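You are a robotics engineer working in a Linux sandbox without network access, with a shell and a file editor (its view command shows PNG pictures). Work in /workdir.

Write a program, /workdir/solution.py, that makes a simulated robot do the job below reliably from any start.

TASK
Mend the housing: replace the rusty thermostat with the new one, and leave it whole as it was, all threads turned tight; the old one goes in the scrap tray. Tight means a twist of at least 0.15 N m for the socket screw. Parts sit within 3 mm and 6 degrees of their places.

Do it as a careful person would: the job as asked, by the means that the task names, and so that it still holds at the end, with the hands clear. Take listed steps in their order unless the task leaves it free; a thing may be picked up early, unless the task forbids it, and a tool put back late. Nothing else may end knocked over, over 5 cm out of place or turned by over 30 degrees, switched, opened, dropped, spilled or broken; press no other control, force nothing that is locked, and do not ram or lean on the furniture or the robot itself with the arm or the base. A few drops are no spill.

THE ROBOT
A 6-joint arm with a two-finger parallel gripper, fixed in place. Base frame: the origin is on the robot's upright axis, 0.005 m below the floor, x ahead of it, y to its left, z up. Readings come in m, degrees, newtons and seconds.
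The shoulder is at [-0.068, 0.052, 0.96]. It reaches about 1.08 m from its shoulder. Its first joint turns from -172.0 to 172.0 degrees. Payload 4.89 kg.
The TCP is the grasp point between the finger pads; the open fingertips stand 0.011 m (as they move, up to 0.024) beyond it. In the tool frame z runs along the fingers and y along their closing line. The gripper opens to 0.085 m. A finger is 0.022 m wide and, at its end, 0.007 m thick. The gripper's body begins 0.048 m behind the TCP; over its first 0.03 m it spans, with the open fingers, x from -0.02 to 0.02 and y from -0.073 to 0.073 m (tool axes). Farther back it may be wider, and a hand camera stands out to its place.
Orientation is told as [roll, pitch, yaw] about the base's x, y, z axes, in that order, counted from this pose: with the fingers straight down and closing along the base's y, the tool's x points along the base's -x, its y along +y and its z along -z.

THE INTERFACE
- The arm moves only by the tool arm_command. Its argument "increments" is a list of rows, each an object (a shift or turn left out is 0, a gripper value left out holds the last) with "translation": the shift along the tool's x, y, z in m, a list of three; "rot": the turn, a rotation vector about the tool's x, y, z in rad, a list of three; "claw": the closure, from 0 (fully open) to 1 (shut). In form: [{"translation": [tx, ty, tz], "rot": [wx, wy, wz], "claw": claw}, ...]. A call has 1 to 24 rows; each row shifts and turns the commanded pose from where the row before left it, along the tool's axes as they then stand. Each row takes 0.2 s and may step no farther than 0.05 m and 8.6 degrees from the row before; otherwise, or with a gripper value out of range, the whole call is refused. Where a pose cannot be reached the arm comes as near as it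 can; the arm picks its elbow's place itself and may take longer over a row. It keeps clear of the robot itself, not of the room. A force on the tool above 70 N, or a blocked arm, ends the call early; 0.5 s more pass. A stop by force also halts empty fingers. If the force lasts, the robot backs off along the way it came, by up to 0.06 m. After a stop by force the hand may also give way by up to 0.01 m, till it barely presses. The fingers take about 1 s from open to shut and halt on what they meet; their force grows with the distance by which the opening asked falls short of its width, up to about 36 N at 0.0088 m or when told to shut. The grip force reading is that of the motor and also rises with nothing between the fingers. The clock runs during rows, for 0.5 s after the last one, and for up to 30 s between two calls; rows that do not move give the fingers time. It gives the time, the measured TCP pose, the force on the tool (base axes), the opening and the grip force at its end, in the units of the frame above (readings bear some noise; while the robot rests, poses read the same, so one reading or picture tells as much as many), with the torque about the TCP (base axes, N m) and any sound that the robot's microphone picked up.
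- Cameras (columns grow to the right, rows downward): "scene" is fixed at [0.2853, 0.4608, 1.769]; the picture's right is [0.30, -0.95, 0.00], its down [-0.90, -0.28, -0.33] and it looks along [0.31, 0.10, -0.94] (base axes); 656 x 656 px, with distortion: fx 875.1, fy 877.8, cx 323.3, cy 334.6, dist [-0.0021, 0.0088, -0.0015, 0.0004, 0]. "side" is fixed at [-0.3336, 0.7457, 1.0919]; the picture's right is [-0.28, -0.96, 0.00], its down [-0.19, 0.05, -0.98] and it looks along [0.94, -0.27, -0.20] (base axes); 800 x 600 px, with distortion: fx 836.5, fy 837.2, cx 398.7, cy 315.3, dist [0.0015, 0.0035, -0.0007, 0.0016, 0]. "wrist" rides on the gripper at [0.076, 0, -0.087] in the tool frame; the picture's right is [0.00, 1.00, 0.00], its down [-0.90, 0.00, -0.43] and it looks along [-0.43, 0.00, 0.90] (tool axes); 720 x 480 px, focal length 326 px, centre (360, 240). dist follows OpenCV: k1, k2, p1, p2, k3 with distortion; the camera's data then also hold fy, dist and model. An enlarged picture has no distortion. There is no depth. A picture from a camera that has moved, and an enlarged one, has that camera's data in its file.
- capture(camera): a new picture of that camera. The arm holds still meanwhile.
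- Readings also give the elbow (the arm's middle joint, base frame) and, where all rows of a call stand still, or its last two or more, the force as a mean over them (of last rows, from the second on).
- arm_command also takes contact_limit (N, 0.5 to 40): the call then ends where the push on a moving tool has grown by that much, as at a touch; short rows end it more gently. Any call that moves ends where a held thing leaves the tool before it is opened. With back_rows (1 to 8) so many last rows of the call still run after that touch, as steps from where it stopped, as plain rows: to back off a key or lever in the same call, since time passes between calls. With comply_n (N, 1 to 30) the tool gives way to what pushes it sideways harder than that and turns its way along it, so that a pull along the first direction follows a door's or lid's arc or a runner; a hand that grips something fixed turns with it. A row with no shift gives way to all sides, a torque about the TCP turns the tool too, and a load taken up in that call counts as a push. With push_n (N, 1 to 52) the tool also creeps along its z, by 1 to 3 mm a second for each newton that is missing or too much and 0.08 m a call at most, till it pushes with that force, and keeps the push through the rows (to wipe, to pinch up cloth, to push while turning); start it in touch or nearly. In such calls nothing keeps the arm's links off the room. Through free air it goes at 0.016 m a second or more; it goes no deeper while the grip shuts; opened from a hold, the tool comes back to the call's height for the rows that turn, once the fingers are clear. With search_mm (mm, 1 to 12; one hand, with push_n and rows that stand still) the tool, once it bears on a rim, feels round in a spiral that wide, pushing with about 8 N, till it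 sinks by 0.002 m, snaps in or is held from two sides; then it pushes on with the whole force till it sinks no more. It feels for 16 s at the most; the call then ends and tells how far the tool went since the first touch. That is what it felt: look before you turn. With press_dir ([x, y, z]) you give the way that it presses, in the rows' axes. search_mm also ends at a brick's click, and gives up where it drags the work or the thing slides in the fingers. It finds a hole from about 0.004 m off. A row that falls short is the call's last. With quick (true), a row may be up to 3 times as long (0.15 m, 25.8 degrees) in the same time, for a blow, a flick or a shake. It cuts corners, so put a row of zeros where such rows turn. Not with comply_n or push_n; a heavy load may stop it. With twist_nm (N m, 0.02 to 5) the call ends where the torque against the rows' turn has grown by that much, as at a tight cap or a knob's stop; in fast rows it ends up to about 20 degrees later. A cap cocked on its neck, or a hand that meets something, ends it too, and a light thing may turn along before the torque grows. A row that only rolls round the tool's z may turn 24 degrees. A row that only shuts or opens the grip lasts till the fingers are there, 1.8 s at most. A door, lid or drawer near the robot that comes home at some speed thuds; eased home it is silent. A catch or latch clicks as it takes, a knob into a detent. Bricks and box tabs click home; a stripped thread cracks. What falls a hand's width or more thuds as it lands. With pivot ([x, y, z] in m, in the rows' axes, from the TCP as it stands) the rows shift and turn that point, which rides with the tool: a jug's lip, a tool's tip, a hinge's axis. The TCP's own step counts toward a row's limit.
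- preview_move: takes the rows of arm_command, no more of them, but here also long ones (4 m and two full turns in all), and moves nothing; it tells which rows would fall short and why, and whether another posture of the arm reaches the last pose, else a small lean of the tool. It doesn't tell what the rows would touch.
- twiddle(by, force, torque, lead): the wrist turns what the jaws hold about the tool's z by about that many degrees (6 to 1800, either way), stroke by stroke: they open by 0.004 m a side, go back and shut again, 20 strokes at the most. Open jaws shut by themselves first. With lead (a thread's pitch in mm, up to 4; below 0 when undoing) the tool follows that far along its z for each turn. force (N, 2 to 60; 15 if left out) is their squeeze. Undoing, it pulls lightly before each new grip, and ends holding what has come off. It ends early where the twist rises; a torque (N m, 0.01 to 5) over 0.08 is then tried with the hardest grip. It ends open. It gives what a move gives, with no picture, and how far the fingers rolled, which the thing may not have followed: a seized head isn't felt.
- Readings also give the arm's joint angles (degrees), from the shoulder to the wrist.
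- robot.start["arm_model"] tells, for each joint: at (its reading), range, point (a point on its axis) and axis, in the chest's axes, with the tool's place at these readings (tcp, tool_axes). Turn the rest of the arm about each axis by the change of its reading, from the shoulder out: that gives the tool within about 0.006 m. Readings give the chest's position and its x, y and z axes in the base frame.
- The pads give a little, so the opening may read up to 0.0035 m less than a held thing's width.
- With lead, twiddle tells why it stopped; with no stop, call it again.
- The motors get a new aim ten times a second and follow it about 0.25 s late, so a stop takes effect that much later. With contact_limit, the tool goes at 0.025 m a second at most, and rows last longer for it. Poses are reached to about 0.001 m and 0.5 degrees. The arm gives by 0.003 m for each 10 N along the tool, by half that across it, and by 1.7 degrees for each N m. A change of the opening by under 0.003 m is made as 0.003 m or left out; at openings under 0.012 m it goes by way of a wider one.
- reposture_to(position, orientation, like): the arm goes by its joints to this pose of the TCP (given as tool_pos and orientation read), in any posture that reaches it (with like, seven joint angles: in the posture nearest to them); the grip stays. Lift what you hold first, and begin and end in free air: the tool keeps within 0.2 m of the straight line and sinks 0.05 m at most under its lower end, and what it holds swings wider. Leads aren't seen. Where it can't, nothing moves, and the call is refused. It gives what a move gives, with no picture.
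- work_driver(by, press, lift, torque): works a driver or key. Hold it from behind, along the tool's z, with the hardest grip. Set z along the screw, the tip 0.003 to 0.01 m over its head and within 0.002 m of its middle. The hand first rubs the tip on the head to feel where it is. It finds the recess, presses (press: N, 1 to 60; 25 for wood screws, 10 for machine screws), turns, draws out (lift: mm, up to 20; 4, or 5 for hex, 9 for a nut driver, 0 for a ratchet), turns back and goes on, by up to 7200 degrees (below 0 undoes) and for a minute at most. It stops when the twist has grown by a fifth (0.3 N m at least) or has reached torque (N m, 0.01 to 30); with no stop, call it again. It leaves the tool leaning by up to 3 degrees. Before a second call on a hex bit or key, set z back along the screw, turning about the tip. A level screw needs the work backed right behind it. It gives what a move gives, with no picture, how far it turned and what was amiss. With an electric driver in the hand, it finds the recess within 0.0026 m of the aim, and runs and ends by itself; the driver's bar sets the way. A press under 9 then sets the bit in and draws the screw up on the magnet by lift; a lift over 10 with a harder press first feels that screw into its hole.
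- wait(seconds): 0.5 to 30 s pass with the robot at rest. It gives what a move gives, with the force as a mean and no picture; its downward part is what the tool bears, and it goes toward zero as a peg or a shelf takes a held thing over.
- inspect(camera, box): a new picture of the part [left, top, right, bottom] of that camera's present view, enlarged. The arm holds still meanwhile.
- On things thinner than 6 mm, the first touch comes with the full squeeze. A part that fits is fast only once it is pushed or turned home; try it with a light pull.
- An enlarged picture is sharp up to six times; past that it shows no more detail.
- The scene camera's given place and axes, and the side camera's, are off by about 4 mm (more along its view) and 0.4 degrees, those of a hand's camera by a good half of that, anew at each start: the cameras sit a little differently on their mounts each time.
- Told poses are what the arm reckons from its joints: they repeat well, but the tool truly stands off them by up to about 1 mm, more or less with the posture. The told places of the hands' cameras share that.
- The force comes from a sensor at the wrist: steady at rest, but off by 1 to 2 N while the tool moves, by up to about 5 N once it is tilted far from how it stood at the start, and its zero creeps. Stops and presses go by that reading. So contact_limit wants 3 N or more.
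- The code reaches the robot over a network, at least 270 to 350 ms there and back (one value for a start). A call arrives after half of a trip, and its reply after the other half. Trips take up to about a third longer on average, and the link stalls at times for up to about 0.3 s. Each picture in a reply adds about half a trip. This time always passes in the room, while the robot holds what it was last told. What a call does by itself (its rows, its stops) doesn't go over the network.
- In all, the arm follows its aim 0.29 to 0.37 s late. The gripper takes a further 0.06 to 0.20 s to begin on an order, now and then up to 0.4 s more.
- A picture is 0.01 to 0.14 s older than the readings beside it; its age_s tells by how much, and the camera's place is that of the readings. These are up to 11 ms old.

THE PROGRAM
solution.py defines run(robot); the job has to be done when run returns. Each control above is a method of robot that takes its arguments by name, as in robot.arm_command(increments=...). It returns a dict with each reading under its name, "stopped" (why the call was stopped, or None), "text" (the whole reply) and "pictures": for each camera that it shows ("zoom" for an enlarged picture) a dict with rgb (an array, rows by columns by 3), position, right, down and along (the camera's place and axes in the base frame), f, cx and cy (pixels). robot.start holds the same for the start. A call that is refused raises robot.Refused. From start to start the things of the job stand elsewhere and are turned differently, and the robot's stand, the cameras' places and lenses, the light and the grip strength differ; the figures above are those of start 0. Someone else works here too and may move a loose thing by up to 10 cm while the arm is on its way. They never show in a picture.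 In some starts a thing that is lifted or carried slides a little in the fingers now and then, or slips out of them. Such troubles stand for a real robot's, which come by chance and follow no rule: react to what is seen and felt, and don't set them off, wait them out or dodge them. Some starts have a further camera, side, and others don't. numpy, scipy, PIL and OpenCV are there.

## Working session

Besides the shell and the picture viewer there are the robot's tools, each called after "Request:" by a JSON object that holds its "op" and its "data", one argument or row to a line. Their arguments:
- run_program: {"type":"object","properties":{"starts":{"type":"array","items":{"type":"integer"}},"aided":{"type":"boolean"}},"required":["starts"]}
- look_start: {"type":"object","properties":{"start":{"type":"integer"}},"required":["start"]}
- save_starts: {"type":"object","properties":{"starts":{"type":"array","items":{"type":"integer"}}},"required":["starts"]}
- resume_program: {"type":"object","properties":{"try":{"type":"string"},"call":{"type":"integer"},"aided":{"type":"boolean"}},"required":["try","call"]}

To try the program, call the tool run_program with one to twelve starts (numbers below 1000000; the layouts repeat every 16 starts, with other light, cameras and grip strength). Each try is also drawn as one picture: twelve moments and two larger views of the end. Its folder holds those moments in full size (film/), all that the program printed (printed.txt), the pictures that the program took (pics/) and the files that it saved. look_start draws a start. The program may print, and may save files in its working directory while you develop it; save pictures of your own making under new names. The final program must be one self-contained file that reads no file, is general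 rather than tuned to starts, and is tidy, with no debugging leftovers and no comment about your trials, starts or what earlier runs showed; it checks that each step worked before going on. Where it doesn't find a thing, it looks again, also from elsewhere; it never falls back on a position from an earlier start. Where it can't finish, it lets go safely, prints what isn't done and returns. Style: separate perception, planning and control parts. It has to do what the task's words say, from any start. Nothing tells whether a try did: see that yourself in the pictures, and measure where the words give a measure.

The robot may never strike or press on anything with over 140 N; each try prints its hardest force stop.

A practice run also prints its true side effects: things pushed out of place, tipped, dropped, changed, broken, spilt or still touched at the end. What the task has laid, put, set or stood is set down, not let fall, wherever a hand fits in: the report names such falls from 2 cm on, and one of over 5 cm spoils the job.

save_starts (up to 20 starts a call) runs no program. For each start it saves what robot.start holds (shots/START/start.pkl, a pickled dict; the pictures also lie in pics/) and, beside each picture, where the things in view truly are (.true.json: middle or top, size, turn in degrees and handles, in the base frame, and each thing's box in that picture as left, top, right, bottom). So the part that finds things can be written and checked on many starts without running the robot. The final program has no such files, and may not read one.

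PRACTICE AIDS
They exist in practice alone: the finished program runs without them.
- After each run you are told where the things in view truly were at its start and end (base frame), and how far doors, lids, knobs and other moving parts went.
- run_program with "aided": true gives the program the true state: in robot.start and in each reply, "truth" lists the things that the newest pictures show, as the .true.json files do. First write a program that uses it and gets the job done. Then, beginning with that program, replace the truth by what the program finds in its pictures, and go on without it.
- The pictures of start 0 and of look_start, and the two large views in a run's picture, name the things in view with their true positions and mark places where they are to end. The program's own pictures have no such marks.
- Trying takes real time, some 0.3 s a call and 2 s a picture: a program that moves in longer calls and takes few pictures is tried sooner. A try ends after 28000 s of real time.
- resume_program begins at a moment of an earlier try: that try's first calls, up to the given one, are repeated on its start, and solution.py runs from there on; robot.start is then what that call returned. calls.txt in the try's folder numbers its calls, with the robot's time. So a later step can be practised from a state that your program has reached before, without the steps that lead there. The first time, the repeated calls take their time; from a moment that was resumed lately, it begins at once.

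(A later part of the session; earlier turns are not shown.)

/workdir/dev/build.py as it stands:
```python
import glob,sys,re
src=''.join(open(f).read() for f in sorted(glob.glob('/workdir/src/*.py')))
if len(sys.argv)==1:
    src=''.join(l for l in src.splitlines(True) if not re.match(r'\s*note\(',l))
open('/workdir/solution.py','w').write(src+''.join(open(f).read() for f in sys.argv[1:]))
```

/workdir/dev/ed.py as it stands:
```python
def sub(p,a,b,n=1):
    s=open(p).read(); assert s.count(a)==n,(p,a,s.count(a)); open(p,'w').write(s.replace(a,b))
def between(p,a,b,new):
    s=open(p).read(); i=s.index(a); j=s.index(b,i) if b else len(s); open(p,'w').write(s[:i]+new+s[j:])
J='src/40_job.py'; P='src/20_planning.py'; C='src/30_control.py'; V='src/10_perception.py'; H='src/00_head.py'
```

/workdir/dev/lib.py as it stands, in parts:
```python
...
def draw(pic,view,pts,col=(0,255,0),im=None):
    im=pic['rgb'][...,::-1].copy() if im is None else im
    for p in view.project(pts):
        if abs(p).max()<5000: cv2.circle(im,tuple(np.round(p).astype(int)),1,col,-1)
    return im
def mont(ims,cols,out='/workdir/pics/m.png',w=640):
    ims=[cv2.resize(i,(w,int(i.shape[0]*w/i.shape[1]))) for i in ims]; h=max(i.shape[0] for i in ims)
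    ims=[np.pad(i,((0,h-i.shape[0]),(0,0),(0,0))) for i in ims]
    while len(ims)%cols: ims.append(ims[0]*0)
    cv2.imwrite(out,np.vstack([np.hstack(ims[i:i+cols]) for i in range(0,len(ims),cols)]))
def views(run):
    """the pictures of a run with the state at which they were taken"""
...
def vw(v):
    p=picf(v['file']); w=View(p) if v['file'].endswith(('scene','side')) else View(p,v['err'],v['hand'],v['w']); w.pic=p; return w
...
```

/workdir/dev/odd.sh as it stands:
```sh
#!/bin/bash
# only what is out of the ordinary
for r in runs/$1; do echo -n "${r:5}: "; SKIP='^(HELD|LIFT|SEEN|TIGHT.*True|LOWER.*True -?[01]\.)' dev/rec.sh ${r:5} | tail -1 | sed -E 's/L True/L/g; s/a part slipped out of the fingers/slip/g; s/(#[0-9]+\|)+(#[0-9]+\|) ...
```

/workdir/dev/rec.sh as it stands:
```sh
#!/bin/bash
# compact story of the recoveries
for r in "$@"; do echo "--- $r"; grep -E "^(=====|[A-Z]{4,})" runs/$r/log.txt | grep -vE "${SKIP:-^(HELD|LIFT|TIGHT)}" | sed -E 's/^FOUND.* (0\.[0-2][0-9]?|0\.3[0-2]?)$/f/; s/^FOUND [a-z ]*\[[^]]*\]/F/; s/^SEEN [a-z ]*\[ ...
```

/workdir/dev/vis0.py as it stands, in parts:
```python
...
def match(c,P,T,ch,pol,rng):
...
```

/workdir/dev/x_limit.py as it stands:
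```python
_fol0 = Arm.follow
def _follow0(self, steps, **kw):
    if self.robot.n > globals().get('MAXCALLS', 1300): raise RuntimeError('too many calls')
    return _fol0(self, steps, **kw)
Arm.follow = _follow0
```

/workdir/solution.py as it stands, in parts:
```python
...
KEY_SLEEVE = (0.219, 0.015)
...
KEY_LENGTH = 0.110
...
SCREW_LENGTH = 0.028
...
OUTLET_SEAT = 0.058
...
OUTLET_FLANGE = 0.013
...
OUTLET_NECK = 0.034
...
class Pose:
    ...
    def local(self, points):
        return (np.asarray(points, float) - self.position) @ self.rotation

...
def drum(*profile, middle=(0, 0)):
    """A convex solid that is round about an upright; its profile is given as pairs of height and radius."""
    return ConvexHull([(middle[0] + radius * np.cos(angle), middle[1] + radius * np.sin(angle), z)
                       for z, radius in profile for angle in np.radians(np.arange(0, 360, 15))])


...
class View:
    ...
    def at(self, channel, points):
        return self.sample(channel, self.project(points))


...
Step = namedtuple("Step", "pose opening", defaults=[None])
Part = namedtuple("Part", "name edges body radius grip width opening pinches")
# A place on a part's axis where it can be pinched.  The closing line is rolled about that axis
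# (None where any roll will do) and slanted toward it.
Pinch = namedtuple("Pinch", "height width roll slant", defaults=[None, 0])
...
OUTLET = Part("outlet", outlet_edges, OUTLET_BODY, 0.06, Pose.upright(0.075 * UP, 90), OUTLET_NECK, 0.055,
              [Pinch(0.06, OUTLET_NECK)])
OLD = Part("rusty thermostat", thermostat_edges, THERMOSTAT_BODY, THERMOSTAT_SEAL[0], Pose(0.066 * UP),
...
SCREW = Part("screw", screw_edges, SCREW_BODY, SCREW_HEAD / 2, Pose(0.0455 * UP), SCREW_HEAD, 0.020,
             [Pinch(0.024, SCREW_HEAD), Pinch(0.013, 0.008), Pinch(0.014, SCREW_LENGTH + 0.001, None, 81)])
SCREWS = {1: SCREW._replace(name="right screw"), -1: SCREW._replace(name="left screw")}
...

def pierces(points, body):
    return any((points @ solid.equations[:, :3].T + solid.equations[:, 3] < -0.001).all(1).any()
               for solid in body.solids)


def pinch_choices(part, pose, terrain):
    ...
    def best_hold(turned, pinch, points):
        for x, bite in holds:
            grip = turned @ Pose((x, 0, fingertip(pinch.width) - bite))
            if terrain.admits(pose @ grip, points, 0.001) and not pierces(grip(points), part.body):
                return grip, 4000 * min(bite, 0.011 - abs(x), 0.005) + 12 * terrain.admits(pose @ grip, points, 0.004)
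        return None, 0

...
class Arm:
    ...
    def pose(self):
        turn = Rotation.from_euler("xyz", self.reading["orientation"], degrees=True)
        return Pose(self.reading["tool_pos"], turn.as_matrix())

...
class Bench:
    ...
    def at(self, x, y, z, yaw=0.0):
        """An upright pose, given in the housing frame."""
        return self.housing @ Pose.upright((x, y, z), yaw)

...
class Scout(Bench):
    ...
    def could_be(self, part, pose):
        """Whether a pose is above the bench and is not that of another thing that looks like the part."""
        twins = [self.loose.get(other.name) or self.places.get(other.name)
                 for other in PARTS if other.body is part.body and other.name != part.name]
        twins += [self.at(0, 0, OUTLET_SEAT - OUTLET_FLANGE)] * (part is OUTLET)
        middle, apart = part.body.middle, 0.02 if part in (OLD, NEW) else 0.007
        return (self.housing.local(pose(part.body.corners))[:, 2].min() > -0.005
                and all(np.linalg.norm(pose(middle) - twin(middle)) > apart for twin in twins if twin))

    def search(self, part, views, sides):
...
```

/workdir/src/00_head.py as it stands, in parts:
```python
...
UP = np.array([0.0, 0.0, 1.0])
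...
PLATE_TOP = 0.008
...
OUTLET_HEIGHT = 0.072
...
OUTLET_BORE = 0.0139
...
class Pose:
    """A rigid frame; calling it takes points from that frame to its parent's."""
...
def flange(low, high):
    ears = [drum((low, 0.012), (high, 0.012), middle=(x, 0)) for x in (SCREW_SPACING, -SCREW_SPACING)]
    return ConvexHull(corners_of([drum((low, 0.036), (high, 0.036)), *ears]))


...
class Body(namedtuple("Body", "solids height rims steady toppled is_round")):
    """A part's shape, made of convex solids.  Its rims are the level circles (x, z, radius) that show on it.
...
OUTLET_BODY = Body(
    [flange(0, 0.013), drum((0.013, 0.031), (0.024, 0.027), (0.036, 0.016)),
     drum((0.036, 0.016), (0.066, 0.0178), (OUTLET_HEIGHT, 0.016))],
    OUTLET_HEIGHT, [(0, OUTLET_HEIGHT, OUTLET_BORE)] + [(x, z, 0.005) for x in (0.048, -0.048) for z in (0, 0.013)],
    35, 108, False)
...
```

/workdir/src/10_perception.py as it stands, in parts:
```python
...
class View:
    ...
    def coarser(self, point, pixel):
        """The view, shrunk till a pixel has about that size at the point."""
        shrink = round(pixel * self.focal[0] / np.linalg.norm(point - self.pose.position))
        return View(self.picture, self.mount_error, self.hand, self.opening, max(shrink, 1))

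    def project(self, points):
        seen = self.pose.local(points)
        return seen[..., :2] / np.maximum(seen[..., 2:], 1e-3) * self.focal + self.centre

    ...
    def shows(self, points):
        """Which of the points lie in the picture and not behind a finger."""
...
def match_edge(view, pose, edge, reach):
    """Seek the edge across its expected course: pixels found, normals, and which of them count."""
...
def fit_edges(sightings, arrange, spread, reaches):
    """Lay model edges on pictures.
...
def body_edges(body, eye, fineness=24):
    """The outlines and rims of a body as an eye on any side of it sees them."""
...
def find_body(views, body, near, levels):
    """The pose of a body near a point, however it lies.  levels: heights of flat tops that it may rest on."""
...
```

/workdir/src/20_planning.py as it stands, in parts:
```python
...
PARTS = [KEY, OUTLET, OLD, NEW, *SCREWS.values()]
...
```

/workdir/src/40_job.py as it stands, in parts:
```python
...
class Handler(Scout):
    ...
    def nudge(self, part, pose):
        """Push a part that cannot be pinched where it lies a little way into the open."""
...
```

Request:
{"op": "resume_program", "data": {
  "try": "runs/032_start98",
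  "call": 762,
  "aided": true
}}

```text
start 98: the program ran to its end; ended at 2032 s after 300 calls; force stops 0; side effects: th key is still touched; picture: runs/034_start98/film.png
truly, at the start (base frame, m): new thermostat middle [0.395, 0.596, 0.772], turned 148.0 degrees; water outlet middle [0.476, 0.677, 0.837], turned -40.0 degrees; socket screw middle [0.439, 0.708, 0.808], turned -40.0 degrees; socket screw middle [0.513, 0.646, 0.808], turned -40.0 degrees; rusty thermostat middle [0.476, 0.677, 0.796], turned -40.0 degrees; scrap top [0.286, 0.832, 0.747], turned -26.0 degrees
truly, at the end (base frame, m): new thermostat middle [0.476, 0.677, 0.796], turned 140.0 degrees; water outlet middle [0.476, 0.677, 0.837], turned -40.0 degrees; socket screw middle [0.439, 0.708, 0.808], turned -83.0 degrees; socket screw middle [0.513, 0.646, 0.808], turned -131.0 degrees; rusty thermostat middle [0.28, 0.826, 0.776], turned 161.0 degrees; scrap top [0.285, 0.832, 0.747], turned -27.0 degrees; hex key middle [0.44, 0.707, 0.882], turned -175.0 degrees; scrap tray middle [0.285, 0.832, 0.761], turned -27.0 degrees; leaflet middle [0.622, 0.901, 0.876], turned -50.0 degrees
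Done.
```

```bash
cd /workdir && W=2600 dev/odd.sh '034_*'
```

```text
034_start98: F [-138 21 9] 90 0.68|PINCH 0.0165 45 hand 45 105 20 0|F [-139 22 9] 90 0.76|PINCH 0.0165 63 hand 27 105 20 4|f|F [-150 -159 9] 90 0.87|PINCH 0.0798 45 hand 45 199 42 0|f|f|F [-141 -196 -5] 90 0.34|F [171 21 117] 89 0.35|f|F [217 15 72] 2 0.73|
```

```bash
cd /workdir && python3 - <<'E'
exec(open('dev/ed.py').read())
sub(P,'''Part = namedtuple("Part", "name edges body radius grip width opening pinches")
''','''# A part's mimics are solids, in the housing frame, round the fixed things that look like it.
Part = namedtuple("Part", "name edges body radius grip width opening pinches mimics", defaults=[()])
''')
sub(P,"[Pinch(0.06, OUTLET_NECK)])","[Pinch(0.06, OUTLET_NECK)], [drum((0, 0.035), (OUTLET_SEAT + 0.031, 0.035))])")
sub(P,"Pinch(0.014, SCREW_LENGTH + 0.001, None, 81)])","Pinch(0.014, SCREW_LENGTH + 0.001, None, 81)],\n             [drum((0, 0.008), (KEY_LENGTH, 0.008), middle=KEY_SLEEVE)])")
sub(P,'''def pierces(points, body):
    return any((points @ solid.equations[:, :3].T + solid.equations[:, 3] < -0.001).all(1).any()
               for solid in body.solids)
''','''def pierces(points, solids):
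    return any((points @ solid.equations[:, :3].T + solid.equations[:, 3] < -0.001).all(1).any() for solid in solids)
''')
sub(P,"pierces(grip(points), part.body)","pierces(grip(points), part.body.solids)")
sub(J,'''        twins += [self.at(0, 0, OUTLET_SEAT - OUTLET_FLANGE)] * (part is OUTLET)
''','')
sub(J,'''[:, 2].min() > -0.005
''','''[:, 2].min() > -0.005
                and not pierces(self.housing.local(pose([middle])), part.mimics)
''')
E
grep -n pierces src/*; python3 dev/build.py; awk 'length>120' solution.py | wc -l; grep -n "note(" solution.py; python3 dev/build.py dev/hook.py dev/x_limit.py
```

```text
src/20_planning.py:143:def pierces(points, solids):
src/20_planning.py:157:            if terrain.admits(pose @ grip, points, 0.001) and not pierces(grip(points), part.body.solids):
src/40_job.py:213:                and not pierces(self.housing.local(pose([middle])), part.mimics)
0
```

Request:
{"op": "run_program", "data": {
  "starts": [110,111,112,113,114,115,116,117,118,119,120,121],
  "aided": true
}}

```text
start 110: the program ran to its end; ended at 1105 s after 444 calls; force stops 0; side effects: none; picture: runs/035_start110/film.png
truly, at the start (base frame, m): new thermostat middle [0.348, 0.695, 0.766], turned -16.0 degrees; water outlet middle [0.435, 0.749, 0.832], turned -42.0 degrees; socket screw middle [0.399, 0.781, 0.803], turned -42.0 degrees; socket screw middle [0.471, 0.717, 0.803], turned -42.0 degrees; rusty thermostat middle [0.435, 0.749, 0.79], turned -42.0 degrees; scrap top [0.205, 0.824, 0.742], turned -45.0 degrees
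truly, at the end (base frame, m): new thermostat middle [0.434, 0.75, 0.79], turned -42.0 degrees; water outlet middle [0.435, 0.75, 0.832], turned -42.0 degrees; socket screw middle [0.399, 0.781, 0.803], turned -71.0 degrees; socket screw middle [0.471, 0.717, 0.803], turned -74.0 degrees; rusty thermostat middle [0.202, 0.818, 0.77], turned -14.0 degrees; scrap top [0.205, 0.824, 0.742], turned -45.0 degrees; hex key middle [0.609, 0.612, 0.811], turned -42.0 degrees; scrap tray middle [0.205, 0.824, 0.755], turned -45.0 degrees; leaflet middle [0.654, 0.91, 0.871], turned -45.0 degrees
Done.

start 111: the program ran to its end; ended at 1763 s after 715 calls; force stops 0; side effects: none; picture: runs/035_start111/film.png
truly, at the start (base frame, m): new thermostat middle [0.506, 0.451, 0.76], turned -140.0 degrees; water outlet middle [0.478, 0.663, 0.825], turned -47.0 degrees; socket screw middle [0.445, 0.698, 0.796], turned -47.0 degrees; socket screw middle [0.511, 0.629, 0.796], turned -47.0 degrees; rusty thermostat middle [0.478, 0.663, 0.784], turned -47.0 degrees; scrap top [0.267, 0.753, 0.735], turned -77.0 degrees
truly, at the end (base frame, m): new thermostat middle [0.478, 0.664, 0.784], turned 133.0 degrees; water outlet middle [0.477, 0.663, 0.825], turned -47.0 degrees; socket screw middle [0.445, 0.698, 0.796], turned -79.0 degrees; socket screw middle [0.511, 0.629, 0.796], turned -72.0 degrees; rusty thermostat middle [0.262, 0.746, 0.764], turned -19.0 degrees; scrap top [0.267, 0.753, 0.735], turned -77.0 degrees; hex key middle [0.64, 0.516, 0.805], turned -47.0 degrees; scrap tray middle [0.267, 0.753, 0.749], turned -77.0 degrees; leaflet middle [0.699, 0.837, 0.864], turned -67.0 degrees
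Done.

start 112: the program ran to its end; ended at 1093 s after 436 calls; force stops 0; side effects: none; picture: runs/035_start112/film.png
truly, at the start (base frame, m): new thermostat middle [0.675, 0.446, 0.763], turned -41.0 degrees; water outlet middle [0.66, 0.583, 0.828], turned -52.0 degrees; socket screw middle [0.631, 0.62, 0.799], turned -52.0 degrees; socket screw middle [0.69, 0.545, 0.799], turned -52.0 degrees; scrap top [0.498, 0.706, 0.738], turned -34.0 degrees
truly, at the end (base frame, m): new thermostat middle [0.66, 0.583, 0.787], turned -52.0 degrees; water outlet middle [0.66, 0.583, 0.828], turned -52.0 degrees; socket screw middle [0.631, 0.62, 0.799], turned -88.0 degrees; socket screw middle [0.69, 0.545, 0.799], turned -91.0 degrees; rusty thermostat middle [0.492, 0.702, 0.767], turned -35.0 degrees; scrap top [0.498, 0.706, 0.738], turned -34.0 degrees; hex key middle [0.807, 0.42, 0.808], turned -52.0 degrees; scrap tray middle [0.498, 0.706, 0.752], turned -34.0 degrees; leaflet middle [0.86, 0.737, 0.867], turned -58.0 degrees
Done.

start 113: the program ran to its end; ended at 1110 s after 471 calls; force stops 0; side effects: none; picture: runs/035_start113/film.png
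truly, at the start (base frame, m): new thermostat middle [0.528, 0.585, 0.763], turned 42.0 degrees; water outlet middle [0.669, 0.618, 0.828], turned -52.0 degrees; socket screw middle [0.639, 0.656, 0.799], turned -52.0 degrees; socket screw middle [0.698, 0.58, 0.799], turned -52.0 degrees; rusty thermostat middle [0.669, 0.618, 0.787], turned -52.0 degrees; scrap top [0.479, 0.72, 0.738], turned -69.0 degrees
truly, at the end (base frame, m): new thermostat middle [0.669, 0.618, 0.787], turned 128.0 degrees; water outlet middle [0.669, 0.618, 0.828], turned -52.0 degrees; socket screw middle [0.639, 0.656, 0.799], turned -103.0 degrees; socket screw middle [0.698, 0.58, 0.799], turned -108.0 degrees; rusty thermostat middle [0.473, 0.715, 0.767], turned -34.0 degrees; scrap top [0.479, 0.72, 0.738], turned -69.0 degrees; hex key middle [0.816, 0.457, 0.807], turned -52.0 degrees; scrap tray middle [0.479, 0.72, 0.752], turned -69.0 degrees; leaflet middle [0.813, 0.837, 0.867], turned -65.0 degrees
Done.

start 114: the program ran to its end; ended at 1151 s after 470 calls; force stops 0; side effects: none; picture: runs/035_start114/film.png
truly, at the start (base frame, m): new thermostat middle [0.395, 0.596, 0.761], turned 148.0 degrees; water outlet middle [0.476, 0.677, 0.827], turned -40.0 degrees; socket screw middle [0.439, 0.708, 0.798], turned -40.0 degrees; socket screw middle [0.513, 0.646, 0.798], turned -40.0 degrees; rusty thermostat middle [0.476, 0.677, 0.785], turned -40.0 degrees; scrap top [0.286, 0.832, 0.737], turned -26.0 degrees; hex key middle [0.654, 0.548, 0.806], turned -40.0 degrees
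truly, at the end (base frame, m): new thermostat middle [0.475, 0.677, 0.785], turned 140.0 degrees; water outlet middle [0.476, 0.677, 0.827], turned -40.0 degrees; socket screw middle [0.439, 0.708, 0.798], turned -81.0 degrees; socket screw middle [0.513, 0.646, 0.798], turned -83.0 degrees; rusty thermostat middle [0.282, 0.825, 0.765], turned -17.0 degrees; scrap top [0.286, 0.832, 0.737], turned -26.0 degrees; hex key middle [0.655, 0.549, 0.806], turned -40.0 degrees; scrap tray middle [0.286, 0.832, 0.75], turned -26.0 degrees; leaflet middle [0.622, 0.901, 0.865], turned -50.0 degrees
Done.

start 115: the program ran to its end; ended at 2384 s after 941 calls; force stops 0; side effects: th new on the floor; picture: runs/035_start115/film.png
truly, at the start (base frame, m): new thermostat middle [0.544, 0.538, 0.768], turned -20.0 degrees; water outlet middle [0.561, 0.647, 0.834], turned -46.0 degrees; socket screw middle [0.527, 0.682, 0.805], turned -46.0 degrees; socket screw middle [0.594, 0.613, 0.805], turned -46.0 degrees; rusty thermostat middle [0.561, 0.647, 0.792], turned -46.0 degrees; scrap top [0.386, 0.727, 0.744], turned -24.0 degrees; scrap tray middle [0.386, 0.727, 0.757], turned -24.0 degrees; hex key middle [0.724, 0.5, 0.813], turned -46.0 degrees
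truly, at the end (base frame, m): new thermostat middle [0.816, -0.891, 0.024], turned -166.0 degrees; water outlet middle [0.426, 0.571, 0.776], turned -46.0 degrees; socket screw middle [0.673, 0.552, 0.758], turned -50.0 degrees; socket screw middle [0.694, 0.53, 0.758], turned 120.0 degrees; rusty thermostat middle [0.382, 0.721, 0.772], turned -27.0 degrees; scrap top [0.386, 0.727, 0.744], turned -24.0 degrees; hex key middle [0.723, 0.5, 0.813], turned 44.0 degrees; scrap tray middle [0.386, 0.727, 0.757], turned -24.0 degrees; leaflet middle [0.65, 0.892, 0.873], turned -63.0 degrees
Stopped: the new thermostat could not be found and stood up.  Not done: seat the new thermostat; put the outlet back; put the left screw in; put the right screw in; tighten the left screw; tighten the right screw; put the key back; take the hand away.

start 116: the program ran to its end; ended at 1120 s after 440 calls; force stops 0; side effects: none; picture: runs/035_start116/film.png
truly, at the start (base frame, m): new thermostat middle [0.495, 0.503, 0.772], turned 59.0 degrees; water outlet middle [0.533, 0.608, 0.837], turned -46.0 degrees; socket screw middle [0.5, 0.643, 0.808], turned -46.0 degrees; socket screw middle [0.566, 0.574, 0.808], turned -46.0 degrees; rusty thermostat middle [0.533, 0.608, 0.796], turned -46.0 degrees; scrap top [0.339, 0.745, 0.747], turned -79.0 degrees; scrap tray middle [0.339, 0.745, 0.761], turned -79.0 degrees
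truly, at the end (base frame, m): new thermostat middle [0.533, 0.608, 0.796], turned 134.0 degrees; water outlet middle [0.532, 0.608, 0.837], turned -46.0 degrees; socket screw middle [0.5, 0.643, 0.808], turned -104.0 degrees; socket screw middle [0.566, 0.574, 0.808], turned -84.0 degrees; rusty thermostat middle [0.334, 0.737, 0.776], turned -24.0 degrees; scrap top [0.339, 0.745, 0.747], turned -79.0 degrees; hex key middle [0.696, 0.459, 0.817], turned -46.0 degrees; scrap tray middle [0.339, 0.745, 0.761], turned -79.0 degrees; leaflet middle [0.634, 0.88, 0.876], turned -33.0 degrees
Done.

start 117: the program ran to its end; ended at 1145 s after 489 calls; force stops 0; side effects: none; picture: runs/035_start117/film.png
truly, at the start (base frame, m): new thermostat middle [0.553, 0.583, 0.765], turned -50.0 degrees; water outlet middle [0.62, 0.647, 0.83], turned -47.0 degrees; socket screw middle [0.587, 0.682, 0.801], turned -47.0 degrees; socket screw middle [0.652, 0.612, 0.801], turned -47.0 degrees; rusty thermostat middle [0.62, 0.647, 0.789], turned -47.0 degrees; scrap top [0.535, 0.791, 0.74], turned -38.0 degrees; hex key middle [0.779, 0.496, 0.809], turned -47.0 degrees
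truly, at the end (base frame, m): new thermostat middle [0.62, 0.646, 0.789], turned -47.0 degrees; water outlet middle [0.62, 0.647, 0.83], turned -47.0 degrees; socket screw middle [0.587, 0.682, 0.801], turned -162.0 degrees; socket screw middle [0.652, 0.612, 0.801], turned -101.0 degrees; rusty thermostat middle [0.529, 0.786, 0.769], turned 146.0 degrees; scrap top [0.535, 0.791, 0.74], turned -38.0 degrees; hex key middle [0.78, 0.494, 0.809], turned -48.0 degrees; scrap tray middle [0.535, 0.791, 0.754], turned -38.0 degrees; leaflet middle [0.864, 0.797, 0.869], turned -60.0 degrees
Done.

start 118: the program ran to its end; ended at 1073 s after 434 calls; force stops 0; side effects: none; picture: runs/035_start118/film.png
truly, at the start (base frame, m): new thermostat middle [0.449, 0.563, 0.776], turned 110.0 degrees; water outlet middle [0.424, 0.729, 0.842], turned -42.0 degrees; socket screw middle [0.388, 0.761, 0.813], turned -42.0 degrees; socket screw middle [0.46, 0.697, 0.813], turned -42.0 degrees; rusty thermostat middle [0.424, 0.729, 0.801], turned -42.0 degrees; scrap top [0.263, 0.885, 0.752], turned -57.0 degrees
truly, at the end (base frame, m): new thermostat middle [0.425, 0.728, 0.801], turned 138.0 degrees; water outlet middle [0.425, 0.729, 0.842], turned -42.0 degrees; socket screw middle [0.388, 0.761, 0.813], turned -74.0 degrees; socket screw middle [0.46, 0.697, 0.813], turned -73.0 degrees; rusty thermostat middle [0.26, 0.879, 0.78], turned -16.0 degrees; scrap top [0.263, 0.885, 0.752], turned -57.0 degrees; hex key middle [0.597, 0.595, 0.821], turned -42.0 degrees; scrap tray middle [0.263, 0.885, 0.765], turned -57.0 degrees; leaflet middle [0.584, 0.987, 0.881], turned -59.0 degrees
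Done.

start 119: the program ran to its end; ended at 1768 s after 727 calls; force stops 0; side effects: none; picture: runs/035_start119/film.png
truly, at the start (base frame, m): new thermostat middle [0.365, 0.74, 0.769], turned 125.0 degrees; water outlet middle [0.512, 0.673, 0.834], turned -49.0 degrees; socket screw middle [0.48, 0.709, 0.805], turned -49.0 degrees; socket screw middle [0.543, 0.637, 0.805], turned -49.0 degrees; scrap top [0.414, 0.9, 0.744], turned -34.0 degrees; hex key middle [0.666, 0.517, 0.813], turned -49.0 degrees
truly, at the end (base frame, m): new thermostat middle [0.512, 0.673, 0.793], turned 131.0 degrees; water outlet middle [0.512, 0.674, 0.834], turned -49.0 degrees; socket screw middle [0.48, 0.709, 0.805], turned -79.0 degrees; socket screw middle [0.543, 0.637, 0.805], turned -85.0 degrees; rusty thermostat middle [0.411, 0.901, 0.773], turned -116.0 degrees; scrap top [0.414, 0.9, 0.744], turned -34.0 degrees; hex key middle [0.666, 0.518, 0.813], turned -49.0 degrees; leaflet middle [0.723, 0.74, 0.873], turned -38.0 degrees; scrap tray middle [0.414, 0.9, 0.758], turned -34.0 degrees
Done.

start 120: the program ran to its end; ended at 1130 s after 457 calls; force stops 0; side effects: none; picture: runs/035_start120/film.png
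truly, at the start (base frame, m): new thermostat middle [0.381, 0.559, 0.759], turned -85.0 degrees; water outlet middle [0.48, 0.621, 0.824], turned -47.0 degrees; socket screw middle [0.448, 0.657, 0.795], turned -47.0 degrees; socket screw middle [0.512, 0.586, 0.795], turned -47.0 degrees; rusty thermostat middle [0.48, 0.621, 0.783], turned -47.0 degrees; scrap top [0.306, 0.765, 0.734], turned -41.0 degrees; hex key middle [0.639, 0.47, 0.803], turned -47.0 degrees
truly, at the end (base frame, m): new thermostat middle [0.48, 0.621, 0.783], turned -48.0 degrees; water outlet middle [0.48, 0.621, 0.824], turned -48.0 degrees; socket screw middle [0.448, 0.657, 0.795], turned -84.0 degrees; socket screw middle [0.512, 0.586, 0.795], turned -79.0 degrees; rusty thermostat middle [0.303, 0.759, 0.763], turned -22.0 degrees; scrap top [0.306, 0.765, 0.734], turned -41.0 degrees; hex key middle [0.639, 0.47, 0.803], turned -48.0 degrees; scrap tray middle [0.306, 0.765, 0.748], turned -41.0 degrees; leaflet middle [0.66, 0.844, 0.863], turned -62.0 degrees
Done.

start 121: the program ran to its end; ended at 1100 s after 435 calls; force stops 0; side effects: none; picture: runs/035_start121/film.png
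truly, at the start (base frame, m): new thermostat middle [0.474, 0.558, 0.771], turned -17.0 degrees; water outlet middle [0.469, 0.698, 0.836], turned -43.0 degrees; socket screw middle [0.434, 0.731, 0.807], turned -43.0 degrees; socket screw middle [0.504, 0.666, 0.807], turned -43.0 degrees; rusty thermostat middle [0.469, 0.698, 0.795], turned -43.0 degrees; scrap top [0.353, 0.83, 0.746], turned -31.0 degrees
truly, at the end (base frame, m): new thermostat middle [0.469, 0.699, 0.795], turned -43.0 degrees; water outlet middle [0.469, 0.699, 0.836], turned -43.0 degrees; socket screw middle [0.434, 0.731, 0.807], turned -77.0 degrees; socket screw middle [0.504, 0.666, 0.807], turned -76.0 degrees; rusty thermostat middle [0.348, 0.824, 0.775], turned -23.0 degrees; scrap top [0.353, 0.83, 0.746], turned -31.0 degrees; hex key middle [0.642, 0.56, 0.815], turned -43.0 degrees; scrap tray middle [0.353, 0.83, 0.76], turned -31.0 degrees; leaflet middle [0.676, 0.809, 0.875], turned -38.0 degrees
Done.
```

```bash
cd /workdir && W=1200 dev/odd.sh '035_*'
```

```text
035_start110: #13|
035_start111: #4|TROUBLE slip|F [-65 -53 27] 90 0.37|F [0 -1 82] 4 0.41|F [-0 -0 83] 1 0.42|f|F [-65 -51 31] 99 0.4|F [2 41 28] 90 0.36|f|F [1 42 26] 90 0.36|PINCH 0.034 99 hand 15 99 20 0|L -3.2|F [-55 -153 27] 108 0.39|F [0 -6 81] 14 0.33|f|F [-52 -153 27] 108 0.47|PINCH 0.034 63 hand 45 9 86 0|L 2.4|#13|
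035_start112: #13|
035_start113: #6|TROUBLE slip|#8|EASED 1.3|#13|
035_start114: #13|
035_start115: #6|TROUBLE slip|f|F [76 47 29] 57 0.67|PINCH 0.055 63 hand 14 169 47 28|TROUBLE slip|f|f|f|f|f|f|f|f|F [-177 -76 32] 0 0.87|f|f|f|f|f|f|f|f|f|f|F [-177 -76 32] 0 0.89|f|f|f|f|f|f|f|f|f|f|F [-177 -76 32] 0 0.88|f|f|
035_start116: #6|L 5.7|EASED -0.3|#13|
035_start117: #3|TROUBLE slip|F [116 14 13] 0 0.87|#13|
035_start118: #13|
035_start119: #4|TROUBLE slip|F [-0 0 94] 2 0.44|#5|TROUBLE slip|f|f|F [0 0 57 ] 1 0.42|f|F [0 -0 57] 0 0.42|f|F [0 -0 57] 0 0.42|f|f|f|f|#13|
035_start120: #6|L 4.9|EASED -0.1|#13|
035_start121: #13|
```

```bash
cd /workdir && grep -n -B8 -A3 "TROUBLE" runs/035_start115/log.txt | cut -c1-250 | head -16;  grep -n -A24 "^PINCH" runs/035_start115/log.txt | cut -c1-250
```

```text
365-SEEN new thermostat [0.4  0.06 0.02] 0.3 0.75
366-251 t=563.1 arm [11, 4.0] p=[ 67.6  -87.07  64.58] y=26.1 tl=0.1 F=[-1.27 -0.02 -0.1 ] T=[-0.   -0.19  0.01] w=30.4 g=0.0 
367-252 t=565.2 arm [3] p=[ 67.6  -87.07  64.78] y=26.1 tl=0.1 F=[-0.8   0.23  0.39] T=[-0.07 -0.19  0.  ] w=11.9 g=39.1 
368-253 t=567.0 arm [4, 10] p=[ 67.75 -87.35  75.28] y=26.1 tl=0.0 F=[-0.71  0.27 -1.3 ] T=[-0.05 -0.11  0.02] w=11.9 g=38.2 
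369-      * new thermostat [ 66.4  -87.31  39.88] yaw 26 tilt 0 [10.88 67.88]
370-254 preview_move {'increments': 15} 
371-255 t=570.2 arm [18] p=[103.29 -22.96 152.78] y=19.1 tl=0.2 F=[-0.5   0.06  0.4 ] T=[-0.01 -0.07  0.02] w=0.0 g=29.1 stopped in row 10: the held thing left the tool; the commanded pose is now the measured one
372-      * new thermostat [72.33 22.41 30.88] yaw -43 tilt 58 [-14.12  76.88]
373:TROUBLE a part slipped out of the fingers
374-256 t=571.8 arm [3] p=[103.08 -23.04 152.48] y=19.1 tl=0.2 F=[-0.83  0.12 -0.03] T=[-0.04 -0.1   0.02] w=0.0 g=28.7 
375-      * new thermostat [76.14 47.94 30.88] yaw 36 tilt 57 [-17.12  77.88]
376-257 t=574.0 arm [3] p=[103.08 -23.04 152.48] y=19.1 tl=0.2 F=[-0.87  0.12 -0.04] T=[-0.03 -0.12  0.02] w=30.0 g=0.1 
--
488-366 t=719.7 arm [15, 10] p=[86.79 58.09 83.28] y=169.0 tl=14.0 F=[-0.57  0.13 -0.6 ] T=[-0.03 -0.07  0.02] w=54.5 g=38.1 
489-      * new thermostat [83.07 56.54 72.88] yaw 36 tilt 57 [ 25.88 120.88]
490-367 preview_move {'increments': 15} 
480:PINCH 0.055 [-9.84  3.45 32.82] 63 hand 14 169 47 28
481-359 preview_move {'increments': 3} 
482-360 t=704.0 arm [3] p=[ 86.65  58.37 175.08] y=169.0 tl=0.1 F=[-0.71  0.13  0.  ] T=[-0.03 -0.09  0.  ] w=74.9 g=0.0 
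483-361 t=705.9 arm [5] p=[86.23 58.08 84.78] y=169.0 tl=14.0 F=[-0.57 -0.01  0.6 ] T=[ 0.   -0.07  0.03] w=74.9 g=0.2 
484-362 t=709.5 arm [13, 4.0] p=[80.76 51.13 47.58] y=169.0 tl=14.0 F=[-0.36  0.21  0.6 ] T=[-0.01 -0.06  0.04] w=74.9 g=0.1 
485-363 t=712.3 arm [9, 4.0] p=[79.51 49.27 39.08] y=169.0 tl=14.0 F=[-0.64  0.2   0.8 ] T=[ 0.   -0.1   0.04] w=74.9 g=0.0 
486-364 t=713.5 arm [1] p=[79.3  49.19 40.18] y=169.0 tl=14.0 F=[-0.5   0.49  0.7 ] T=[-0.04 -0.09  0.04] w=75.2 g=0.0 
487-365 t=715.7 arm [3] p=[79.45 49.19 40.28] y=169.0 tl=14.0 F=[-0.52  0.3   0.68] T=[-0.01 -0.06  0.02] w=54.5 g=38.0 
488-366 t=719.7 arm [15, 10] p=[86.79 58.09 83.28] y=169.0 tl=14.0 F=[-0.57  0.13 -0.6 ] T=[-0.03 -0.07  0.02] w=54.5 g=38.1 
489-      * new thermostat [83.07 56.54 72.88] yaw 36 tilt 57 [ 25.88 120.88]
490-367 preview_move {'increments': 15} 
491-368 preview_move {'increments': 15} 
492-369 t=726.3 arm [24] p=[ 147.86 -103.47  106.68] y=23.3 tl=40.9 F=[-2.86 -2.38 -0.4 ] T=[ 0.2  -0.3   0.06] w=54.5 g=37.8 
493-      * new thermostat [155.01 -99.25  99.88] yaw -131 tilt 22 [ 58.88 139.88]
494-370 t=728.3 arm [5] p=[ 158.27 -129.39  116.28] y=0.6 tl=46.1 F=[-2.91 -3.3   1.1 ] T=[ 0.24 -0.21  0.36] w=0.0 g=11.7 stopped in row 4: the held thing left the tool; the commanded pose is now the measured one heard=thud
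495-      * new thermostat [ 617.03 -488.89 -665.12] yaw -66 tilt 39 [-711.12 -619.12]
496-TROUBLE a part slipped out of the fingers
497-371 t=729.9 arm [3] p=[ 158.2  -129.46  116.38] y=0.7 tl=46.1 F=[-2.92 -2.89  1.19] T=[ 0.22 -0.19  0.34] w=0.0 g=31.5 
498-      * new thermostat [1311.86 -886.63 -716.12] yaw -157 tilt 131 [-755.12 -676.12]
499-372 t=732.5 arm [3] p=[ 158.13 -129.39  116.38] y=0.7 tl=46.1 F=[-2.95 -2.91  1.21] T=[ 0.24 -0.16  0.35] w=75.2 g=0.0 
500-      * new thermostat [1282.84 -885.   -715.12] yaw -120 tilt 127 [-754.12 -676.12]
501-373 preview_move {'increments': 1} 
502-374 preview_move {'increments': 6} 
503-375 t=735.6 arm [7] p=[ 149.43 -129.33  175.58] y=0.7 tl=0.2 F=[-1.07  0.34 -0.2 ] T=[-0.07 -0.14  0.  ] w=75.2 g=0.1 
504-376 preview_move {'increments': 12} 
```

```bash
cd /workdir && cat dev/showfall.py | head -50; cat dev/lib.py | head -40; grep -n -B16 "^FOUND outlet" runs/035_start111/log.txt | grep -E "inspect|FOUND|water" | cut -c1-140 | head -24; ls runs/035_start111/pics | head -5
```

```text
exec(open('/workdir/dev/lib.py').read())
R=pickle.load(open('/tmp/fall.pkl','rb'))
mont([im[40:440,140:580] for i in sys.argv[1:] for im in R[int(i)]],6,w=300)
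import glob,pickle,json,time,sys,os
exec(''.join(open(f).read() for f in sorted(glob.glob('/workdir/src/*.py'))))
np.set_printoptions(precision=2,suppress=True,linewidth=170)
def picf(f):
    f=f[:-4] if f.endswith('.png') else f
    p=json.load(open(f+'.json')); p['rgb']=cv2.imread(f+'.png')[...,::-1].copy(); return p
def pk(d,n): return pickle.load(open(f'{d}/{n}.pkl','rb'))
def draw(pic,view,pts,col=(0,255,0),im=None):
    im=pic['rgb'][...,::-1].copy() if im is None else im
    for p in view.project(pts):
        if abs(p).max()<5000: cv2.circle(im,tuple(np.round(p).astype(int)),1,col,-1)
    return im
def mont(ims,cols,out='/workdir/pics/m.png',w=640):
    ims=[cv2.resize(i,(w,int(i.shape[0]*w/i.shape[1]))) for i in ims]; h=max(i.shape[0] for i in ims)
    ims=[np.pad(i,((0,h-i.shape[0]),(0,0),(0,0))) for i in ims]
    while len(ims)%cols: ims.append(ims[0]*0)
    cv2.imwrite(out,np.vstack([np.hstack(ims[i:i+cols]) for i in range(0,len(ims),cols)]))
def views(run):
    """the pictures of a run with the state at which they were taken"""
    d='/workdir/runs/'+run; out=[]
    js=[(f[:-5],json.load(open(f))) for f in sorted(glob.glob(d+'/pics/*.json')) if 'true' not in f]
    with open(d+'/views.pkl','rb') as f:
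        while True:
            try: v=pickle.load(f)
            except EOFError: break
            m=[n for n,j in js if np.allclose(j['position'],v['pos'],atol=1e-6) and j['f']==v['f'] and j['cx']==v['cx'] and j.get('age_s')==v['age']]
            if not m: continue
            v['file']=m[-1]; v['run']=run
            for k in('H','hand','err'): v[k]=Pose(*v[k])
            out.append(v)
    return out
def vw(v):
    p=picf(v['file']); w=View(p) if v['file'].endswith(('scene','side')) else View(p,v['err'],v['hand'],v['w']); w.pic=p; return w
def lab(v,im=None):
    im=cv2.imread(v['file']+'.png') if im is None else im
    cv2.putText(im,f"{v['run']} {v['n']}",(4,16),0,0.55,(0,255,255),1); return im
def drops(pattern='018_*'):
    """deliberate drops: before, after and close views with the truth"""
    import re
    out=[]
270-184 inspect {'camera': 'wrist', 'box': [270, 203, 444, 362]} 
273-187 inspect {'camera': 'wrist', 'box': [261, 188, 462, 364]} 
276-190 inspect {'camera': 'wrist', 'box': [261, 34, 457, 225]} 
279-193 inspect {'camera': 'wrist', 'box': [263, 189, 464, 364]} 
282-196 inspect {'camera': 'wrist', 'box': [282, 208, 449, 363]} 
283:FOUND outlet [-69. -69.   6.] [-65.33 -53.58  27.92] 90 0.37
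287-200 inspect {'camera': 'wrist', 'box': [255, 229, 455, 428]} 
290-203 inspect {'camera': 'wrist', 'box': [245, 211, 478, 428]} 
293-206 inspect {'camera': 'wrist', 'box': [239, 26, 477, 251]} 
296-209 inspect {'camera': 'wrist', 'box': [246, 212, 478, 428]} 
299-212 inspect {'camera': 'wrist', 'box': [274, 233, 467, 429]} 
300:FOUND outlet [-3.  3. 56.] [ 0.55 -1.52 82.54] 4 0.41
304-216 inspect {'camera': 'wrist', 'box': [239, 257, 467, 480]} 
307-219 inspect {'camera': 'wrist', 'box': [228, 237, 494, 480]} 
310-222 inspect {'camera': 'wrist', 'box': [213, 12, 507, 278]} 
313-225 inspect {'camera': 'wrist', 'box': [232, 239, 497, 480]} 
316-228 inspect {'camera': 'wrist', 'box': [262, 262, 482, 480]} 
317:FOUND outlet [ 0.  0. 94.] [-0.06 -0.45 83.78] 1 0.42
321-232 inspect {'camera': 'wrist', 'box': [257, 226, 454, 420]} 
324-235 inspect {'camera': 'wrist', 'box': [247, 208, 477, 419]} 
327-238 inspect {'camera': 'wrist', 'box': [242, 27, 476, 248]} 
330-241 inspect {'camera': 'wrist', 'box': [250, 210, 478, 420]} 
333-244 inspect {'camera': 'wrist', 'box': [272, 231, 462, 421]} 
334:FOUND outlet [ -40. -140.   51.] [ -61.65 -112.08   31.31] 97 0.2
000_scene.json
000_scene.png
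000_side.json
000_side.png
000_wrist.json
```

```bash
cd /workdir && cat > dev/found.py <<'E'
exec(open('/workdir/dev/lib.py').read())
import re
def founds(run, want=''):
    """searches of a run: part, point, views, last true place"""
    V={v['n']:v for v in views(run)}; out=[]; ins=[]; tr={}
    for l in open(f'/workdir/runs/{run}/log.txt'):
        m=re.match(r'(\d+) inspect',l)
        if m: ins.append(int(m[1]))
        m=re.match(r'\s+\* ([a-z ]+) \[(.*?)\] yaw (\S+) tilt (\S+)',l)
        if m: tr[m[1]]=(np.array(m[2].split(),float),m[3],m[4])
        m=re.match(r'FOUND ([a-z ]+) \[(.*?)\] \[(.*?)\] (\S+) (\S+)',l)
        if m and want in m[1] and all(n in V for n in ins[-5:]):
            name={'outlet':'water outlet','left screw':'socket screw','right screw':'socket screw'}.get(m[1],m[1])
            out.append(dict(run=run,part=[p for p in PARTS if p.name==m[1]][0],point=np.array(m[2].split(),float),got=np.array(m[3].split(),float),tilt=int(m[4]),sup=float(m[5]),views=[V[n] for n in ins[-5:]],truth=tr.get(name)))
    return out
E
cat > /tmp/a.py <<'E'
exec(open('/workdir/dev/found.py').read())
F=founds('035_start111','outlet')
ims=[]
for i,f in enumerate(F):
    print(i,f['point'],f['got'],f['tilt'],f['sup'],f['truth'])
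for i in (0,len(F)-1):
    f=F[i]; vs=[vw(v) for v in f['views']]; Hh=f['views'][0]['H']
    fit=find_body(vs,OUTLET_BODY,Hh(f['point']/1000),Hh.position[2]+np.array([0,PLATE_TOP]))
    for v in vs[::2]:
        im=draw(v.pic,v,fit.pose(body_edges(OUTLET_BODY,fit.pose.local(v.pose.position),40)[0].points)); ims.append(im)
mont(ims,3,w=620)
E
python3 /tmp/a.py
```

```text
0 [-69. -69.   6.] [-65.33 -53.58  27.92] 90 0.37 (array([-64.39, -55.65,  32.79]), '4', '98')
1 [-3.  3. 56.] [ 0.55 -1.52 82.54] 4 0.41 (array([-64.39, -55.65,  32.79]), '4', '98')
2 [ 0.  0. 94.] [-0.06 -0.45 83.78] 1 0.42 (array([-64.39, -55.65,  32.79]), '4', '98')
3 [ -40. -140.   51.] [ -61.65 -112.08   31.31] 97 0.2 (array([-64.39, -55.65,  32.79]), '4', '98')
4 [-54. -15.   6.] [-65.07 -51.07  31.23] 99 0.4 (array([-64.39, -55.65,  32.79]), '4', '98')
5 [-30.  48.   6.] [ 2.   41.96 28.08] 90 0.36 (array([-64.39, -55.65,  32.79]), '4', '98')
6 [-12. -72.   6.] [-54.52 -52.36  32.72] 94 0.27 (array([-64.39, -55.65,  32.79]), '4', '98')
7 [24. 48.  6.] [ 1.52 42.15 26.92] 90 0.36 (array([-64.39, -55.65,  32.79]), '4', '98')
8 [ -69. -153.    6.] [ -55.29 -153.92   27.06] 108 0.39 (array([ -55.26, -153.72,   27.79]), '-84', '108')
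9 [-3.  3. 56.] [ 0.58 -6.27 81.21] 14 0.33 (array([ -55.26, -153.72,   27.79]), '-84', '108')
10 [-65.07 -51.07  31.23] [-35.14 -43.95  23.01] 122 0.22 (array([ -55.26, -153.72,   27.79]), '-84', '108')
11 [ -50.   -160.     42.87] [ -52.12 -153.52   27.12] 108 0.47 (array([ -55.26, -153.72,   27.79]), '-84', '108')
```

View /workdir/pics/m.png

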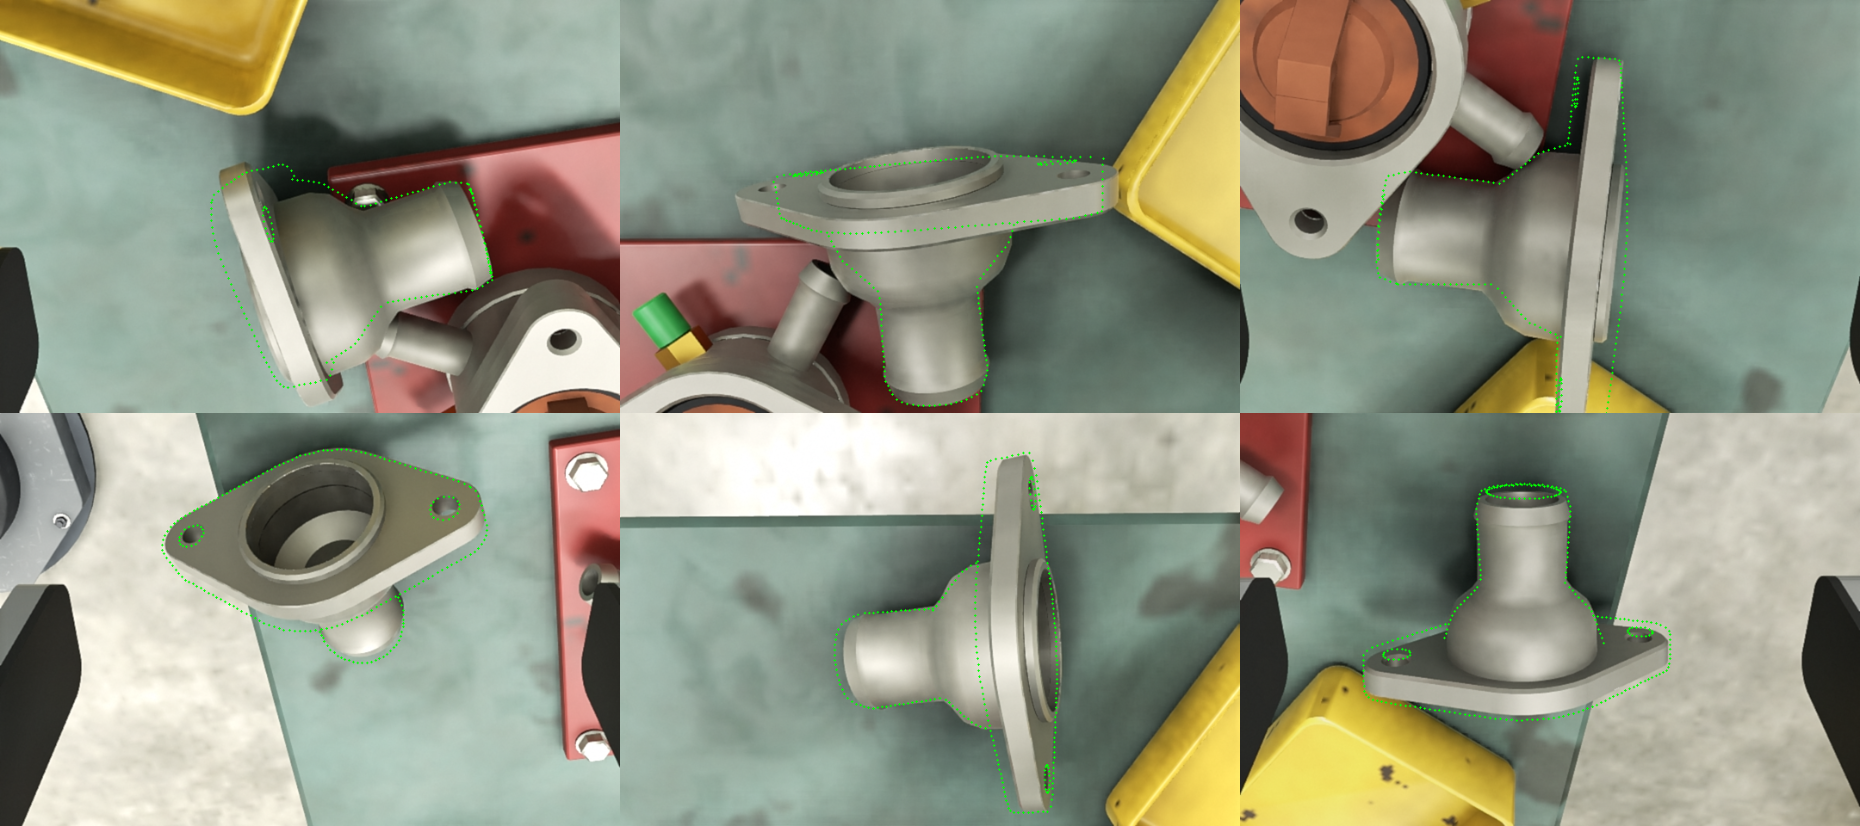

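```bash
cd /workdir && cat > /tmp/a.py <<'E'
exec(open('/workdir/dev/found.py').read())
def body(p):
    p=np.array(p)/1000
    return Body([drum((0,p[1]-0.0008),(0.001,p[1]),(p[0],p[1])),flange(p[0]+0.0004,0.0126),drum((0.013,p[3]),(p[4],p[5]),(p[6],p[7]),(p[8],p[9])),
     drum((p[8],p[9]),(0.064,p[9])),drum((p[12],p[9]),(p[10],p[11]),(OUTLET_HEIGHT,p[13]))],
    OUTLET_HEIGHT, [(0, OUTLET_HEIGHT, OUTLET_BORE),(0,0,p[2])] + [(x, z, 0.005) for x in (0.048, -0.048) for z in (p[0], 0.013)],35,108,False)
p0=np.array([5,24,21,28,22,27.5,30,23.5,37,16,64,17.5,62,16.])
F=founds('035_start111','outlet'); G=founds('032_start101','outlet')
cases=[]
for f in (F[0],F[8],F[11],G[1],founds('032_start103','outlet')[0]):
    vs=[vw(v) for v in f['views']]; Hh=f['views'][0]['H']
    fit=find_body(vs,body(p0),Hh(f['point']/1000),[])
    print(Hh.local(fit.pose(0.036*UP))*1000,fit.pose.tilt,fit.support,f['truth'])
    cases.append([vs,fit.pose,[v.coarser(fit.pose.position,0.072/200+0.00016) for v in vs]])
def score(p,update=False):
    b=body(p); s=0
    for c in cases:
        pose=c[1]
        sight=[(v,body_edges(b,pose.local(v.pose.position),40)) for v in c[2]]
        if update: c[1]=pose=fit_edges(sight,lambda ch: pose@Pose.nudge(ch[:3],ch[3:]),(0.002,)*3+(3,)*3,(4,3)).pose
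        n=k=0
        for v,(e,) in sight:
            px,nr,fo=match_edge(v,pose,e,4); d=((v.project(pose(e.points))-px)*nr).sum(1)
            k+=(fo*np.exp(-d**2/2)).sum(); n+=v.shows(pose(e.points)).sum()
        s+=k/n
    return s/len(cases)
p=p0.copy()
for step in (1,0.6,0.3):
    best=score(p,True)
    for i in range(len(p)):
        for d in (step,-step):
            while True:
                q=p.copy(); q[i]+=d; s=score(q)
                if s>best+2e-4: best,p=s,q
                else: break
    print(p,best)
ims=[]
for vs,pose,_ in (cases[0],cases[2]):
    for v in vs[::2]: ims.append(draw(v.pic,v,pose(body_edges(body(p),pose.local(v.pose.position),40)[0].points)))
mont(ims,3,w=620)
E
time python3 /tmp/a.py
```

```text
[-64.29 -55.81  31.72] 98.32454772979852 0.4961165048543689 (array([-64.39, -55.65,  32.79]), '4', '98')
[ -56.59 -153.9    26.79] 108.0163346384062 0.5168107588856868 (array([ -55.26, -153.72,   27.79]), '-84', '108')
[ -56.43 -153.76   26.71] 107.8647376686601 0.4933712121212121 (array([ -55.26, -153.72,   27.79]), '-84', '108')
[-238.24 -157.27   27.02] 106.80686005193515 0.4692230070635722 (array([-239.82, -157.06,   27.78]), '2', '108')
[  32.36 -102.65   36.81] 3.368723981740624 0.5182755388940956 (array([  32.84, -103.78,   38.88]), '-6', '4')
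[ 5.  24.  24.  29.  30.  27.5 30.  23.5 41.  17.  72.  17.5 62.  16. ] 0.583351972594224
[ 4.4 24.  24.  29.  29.4 28.1 30.  23.5 40.4 17.  72.  16.9 62.  16. ] 0.6238964092430743
[ 4.1 24.  24.  29.  28.2 28.1 30.  23.5 40.4 17.  72.  16.9 62.  16. ] 0.6505940217057271
real	3m4.873s
user	3m4.451s
sys	0m0.300s
```

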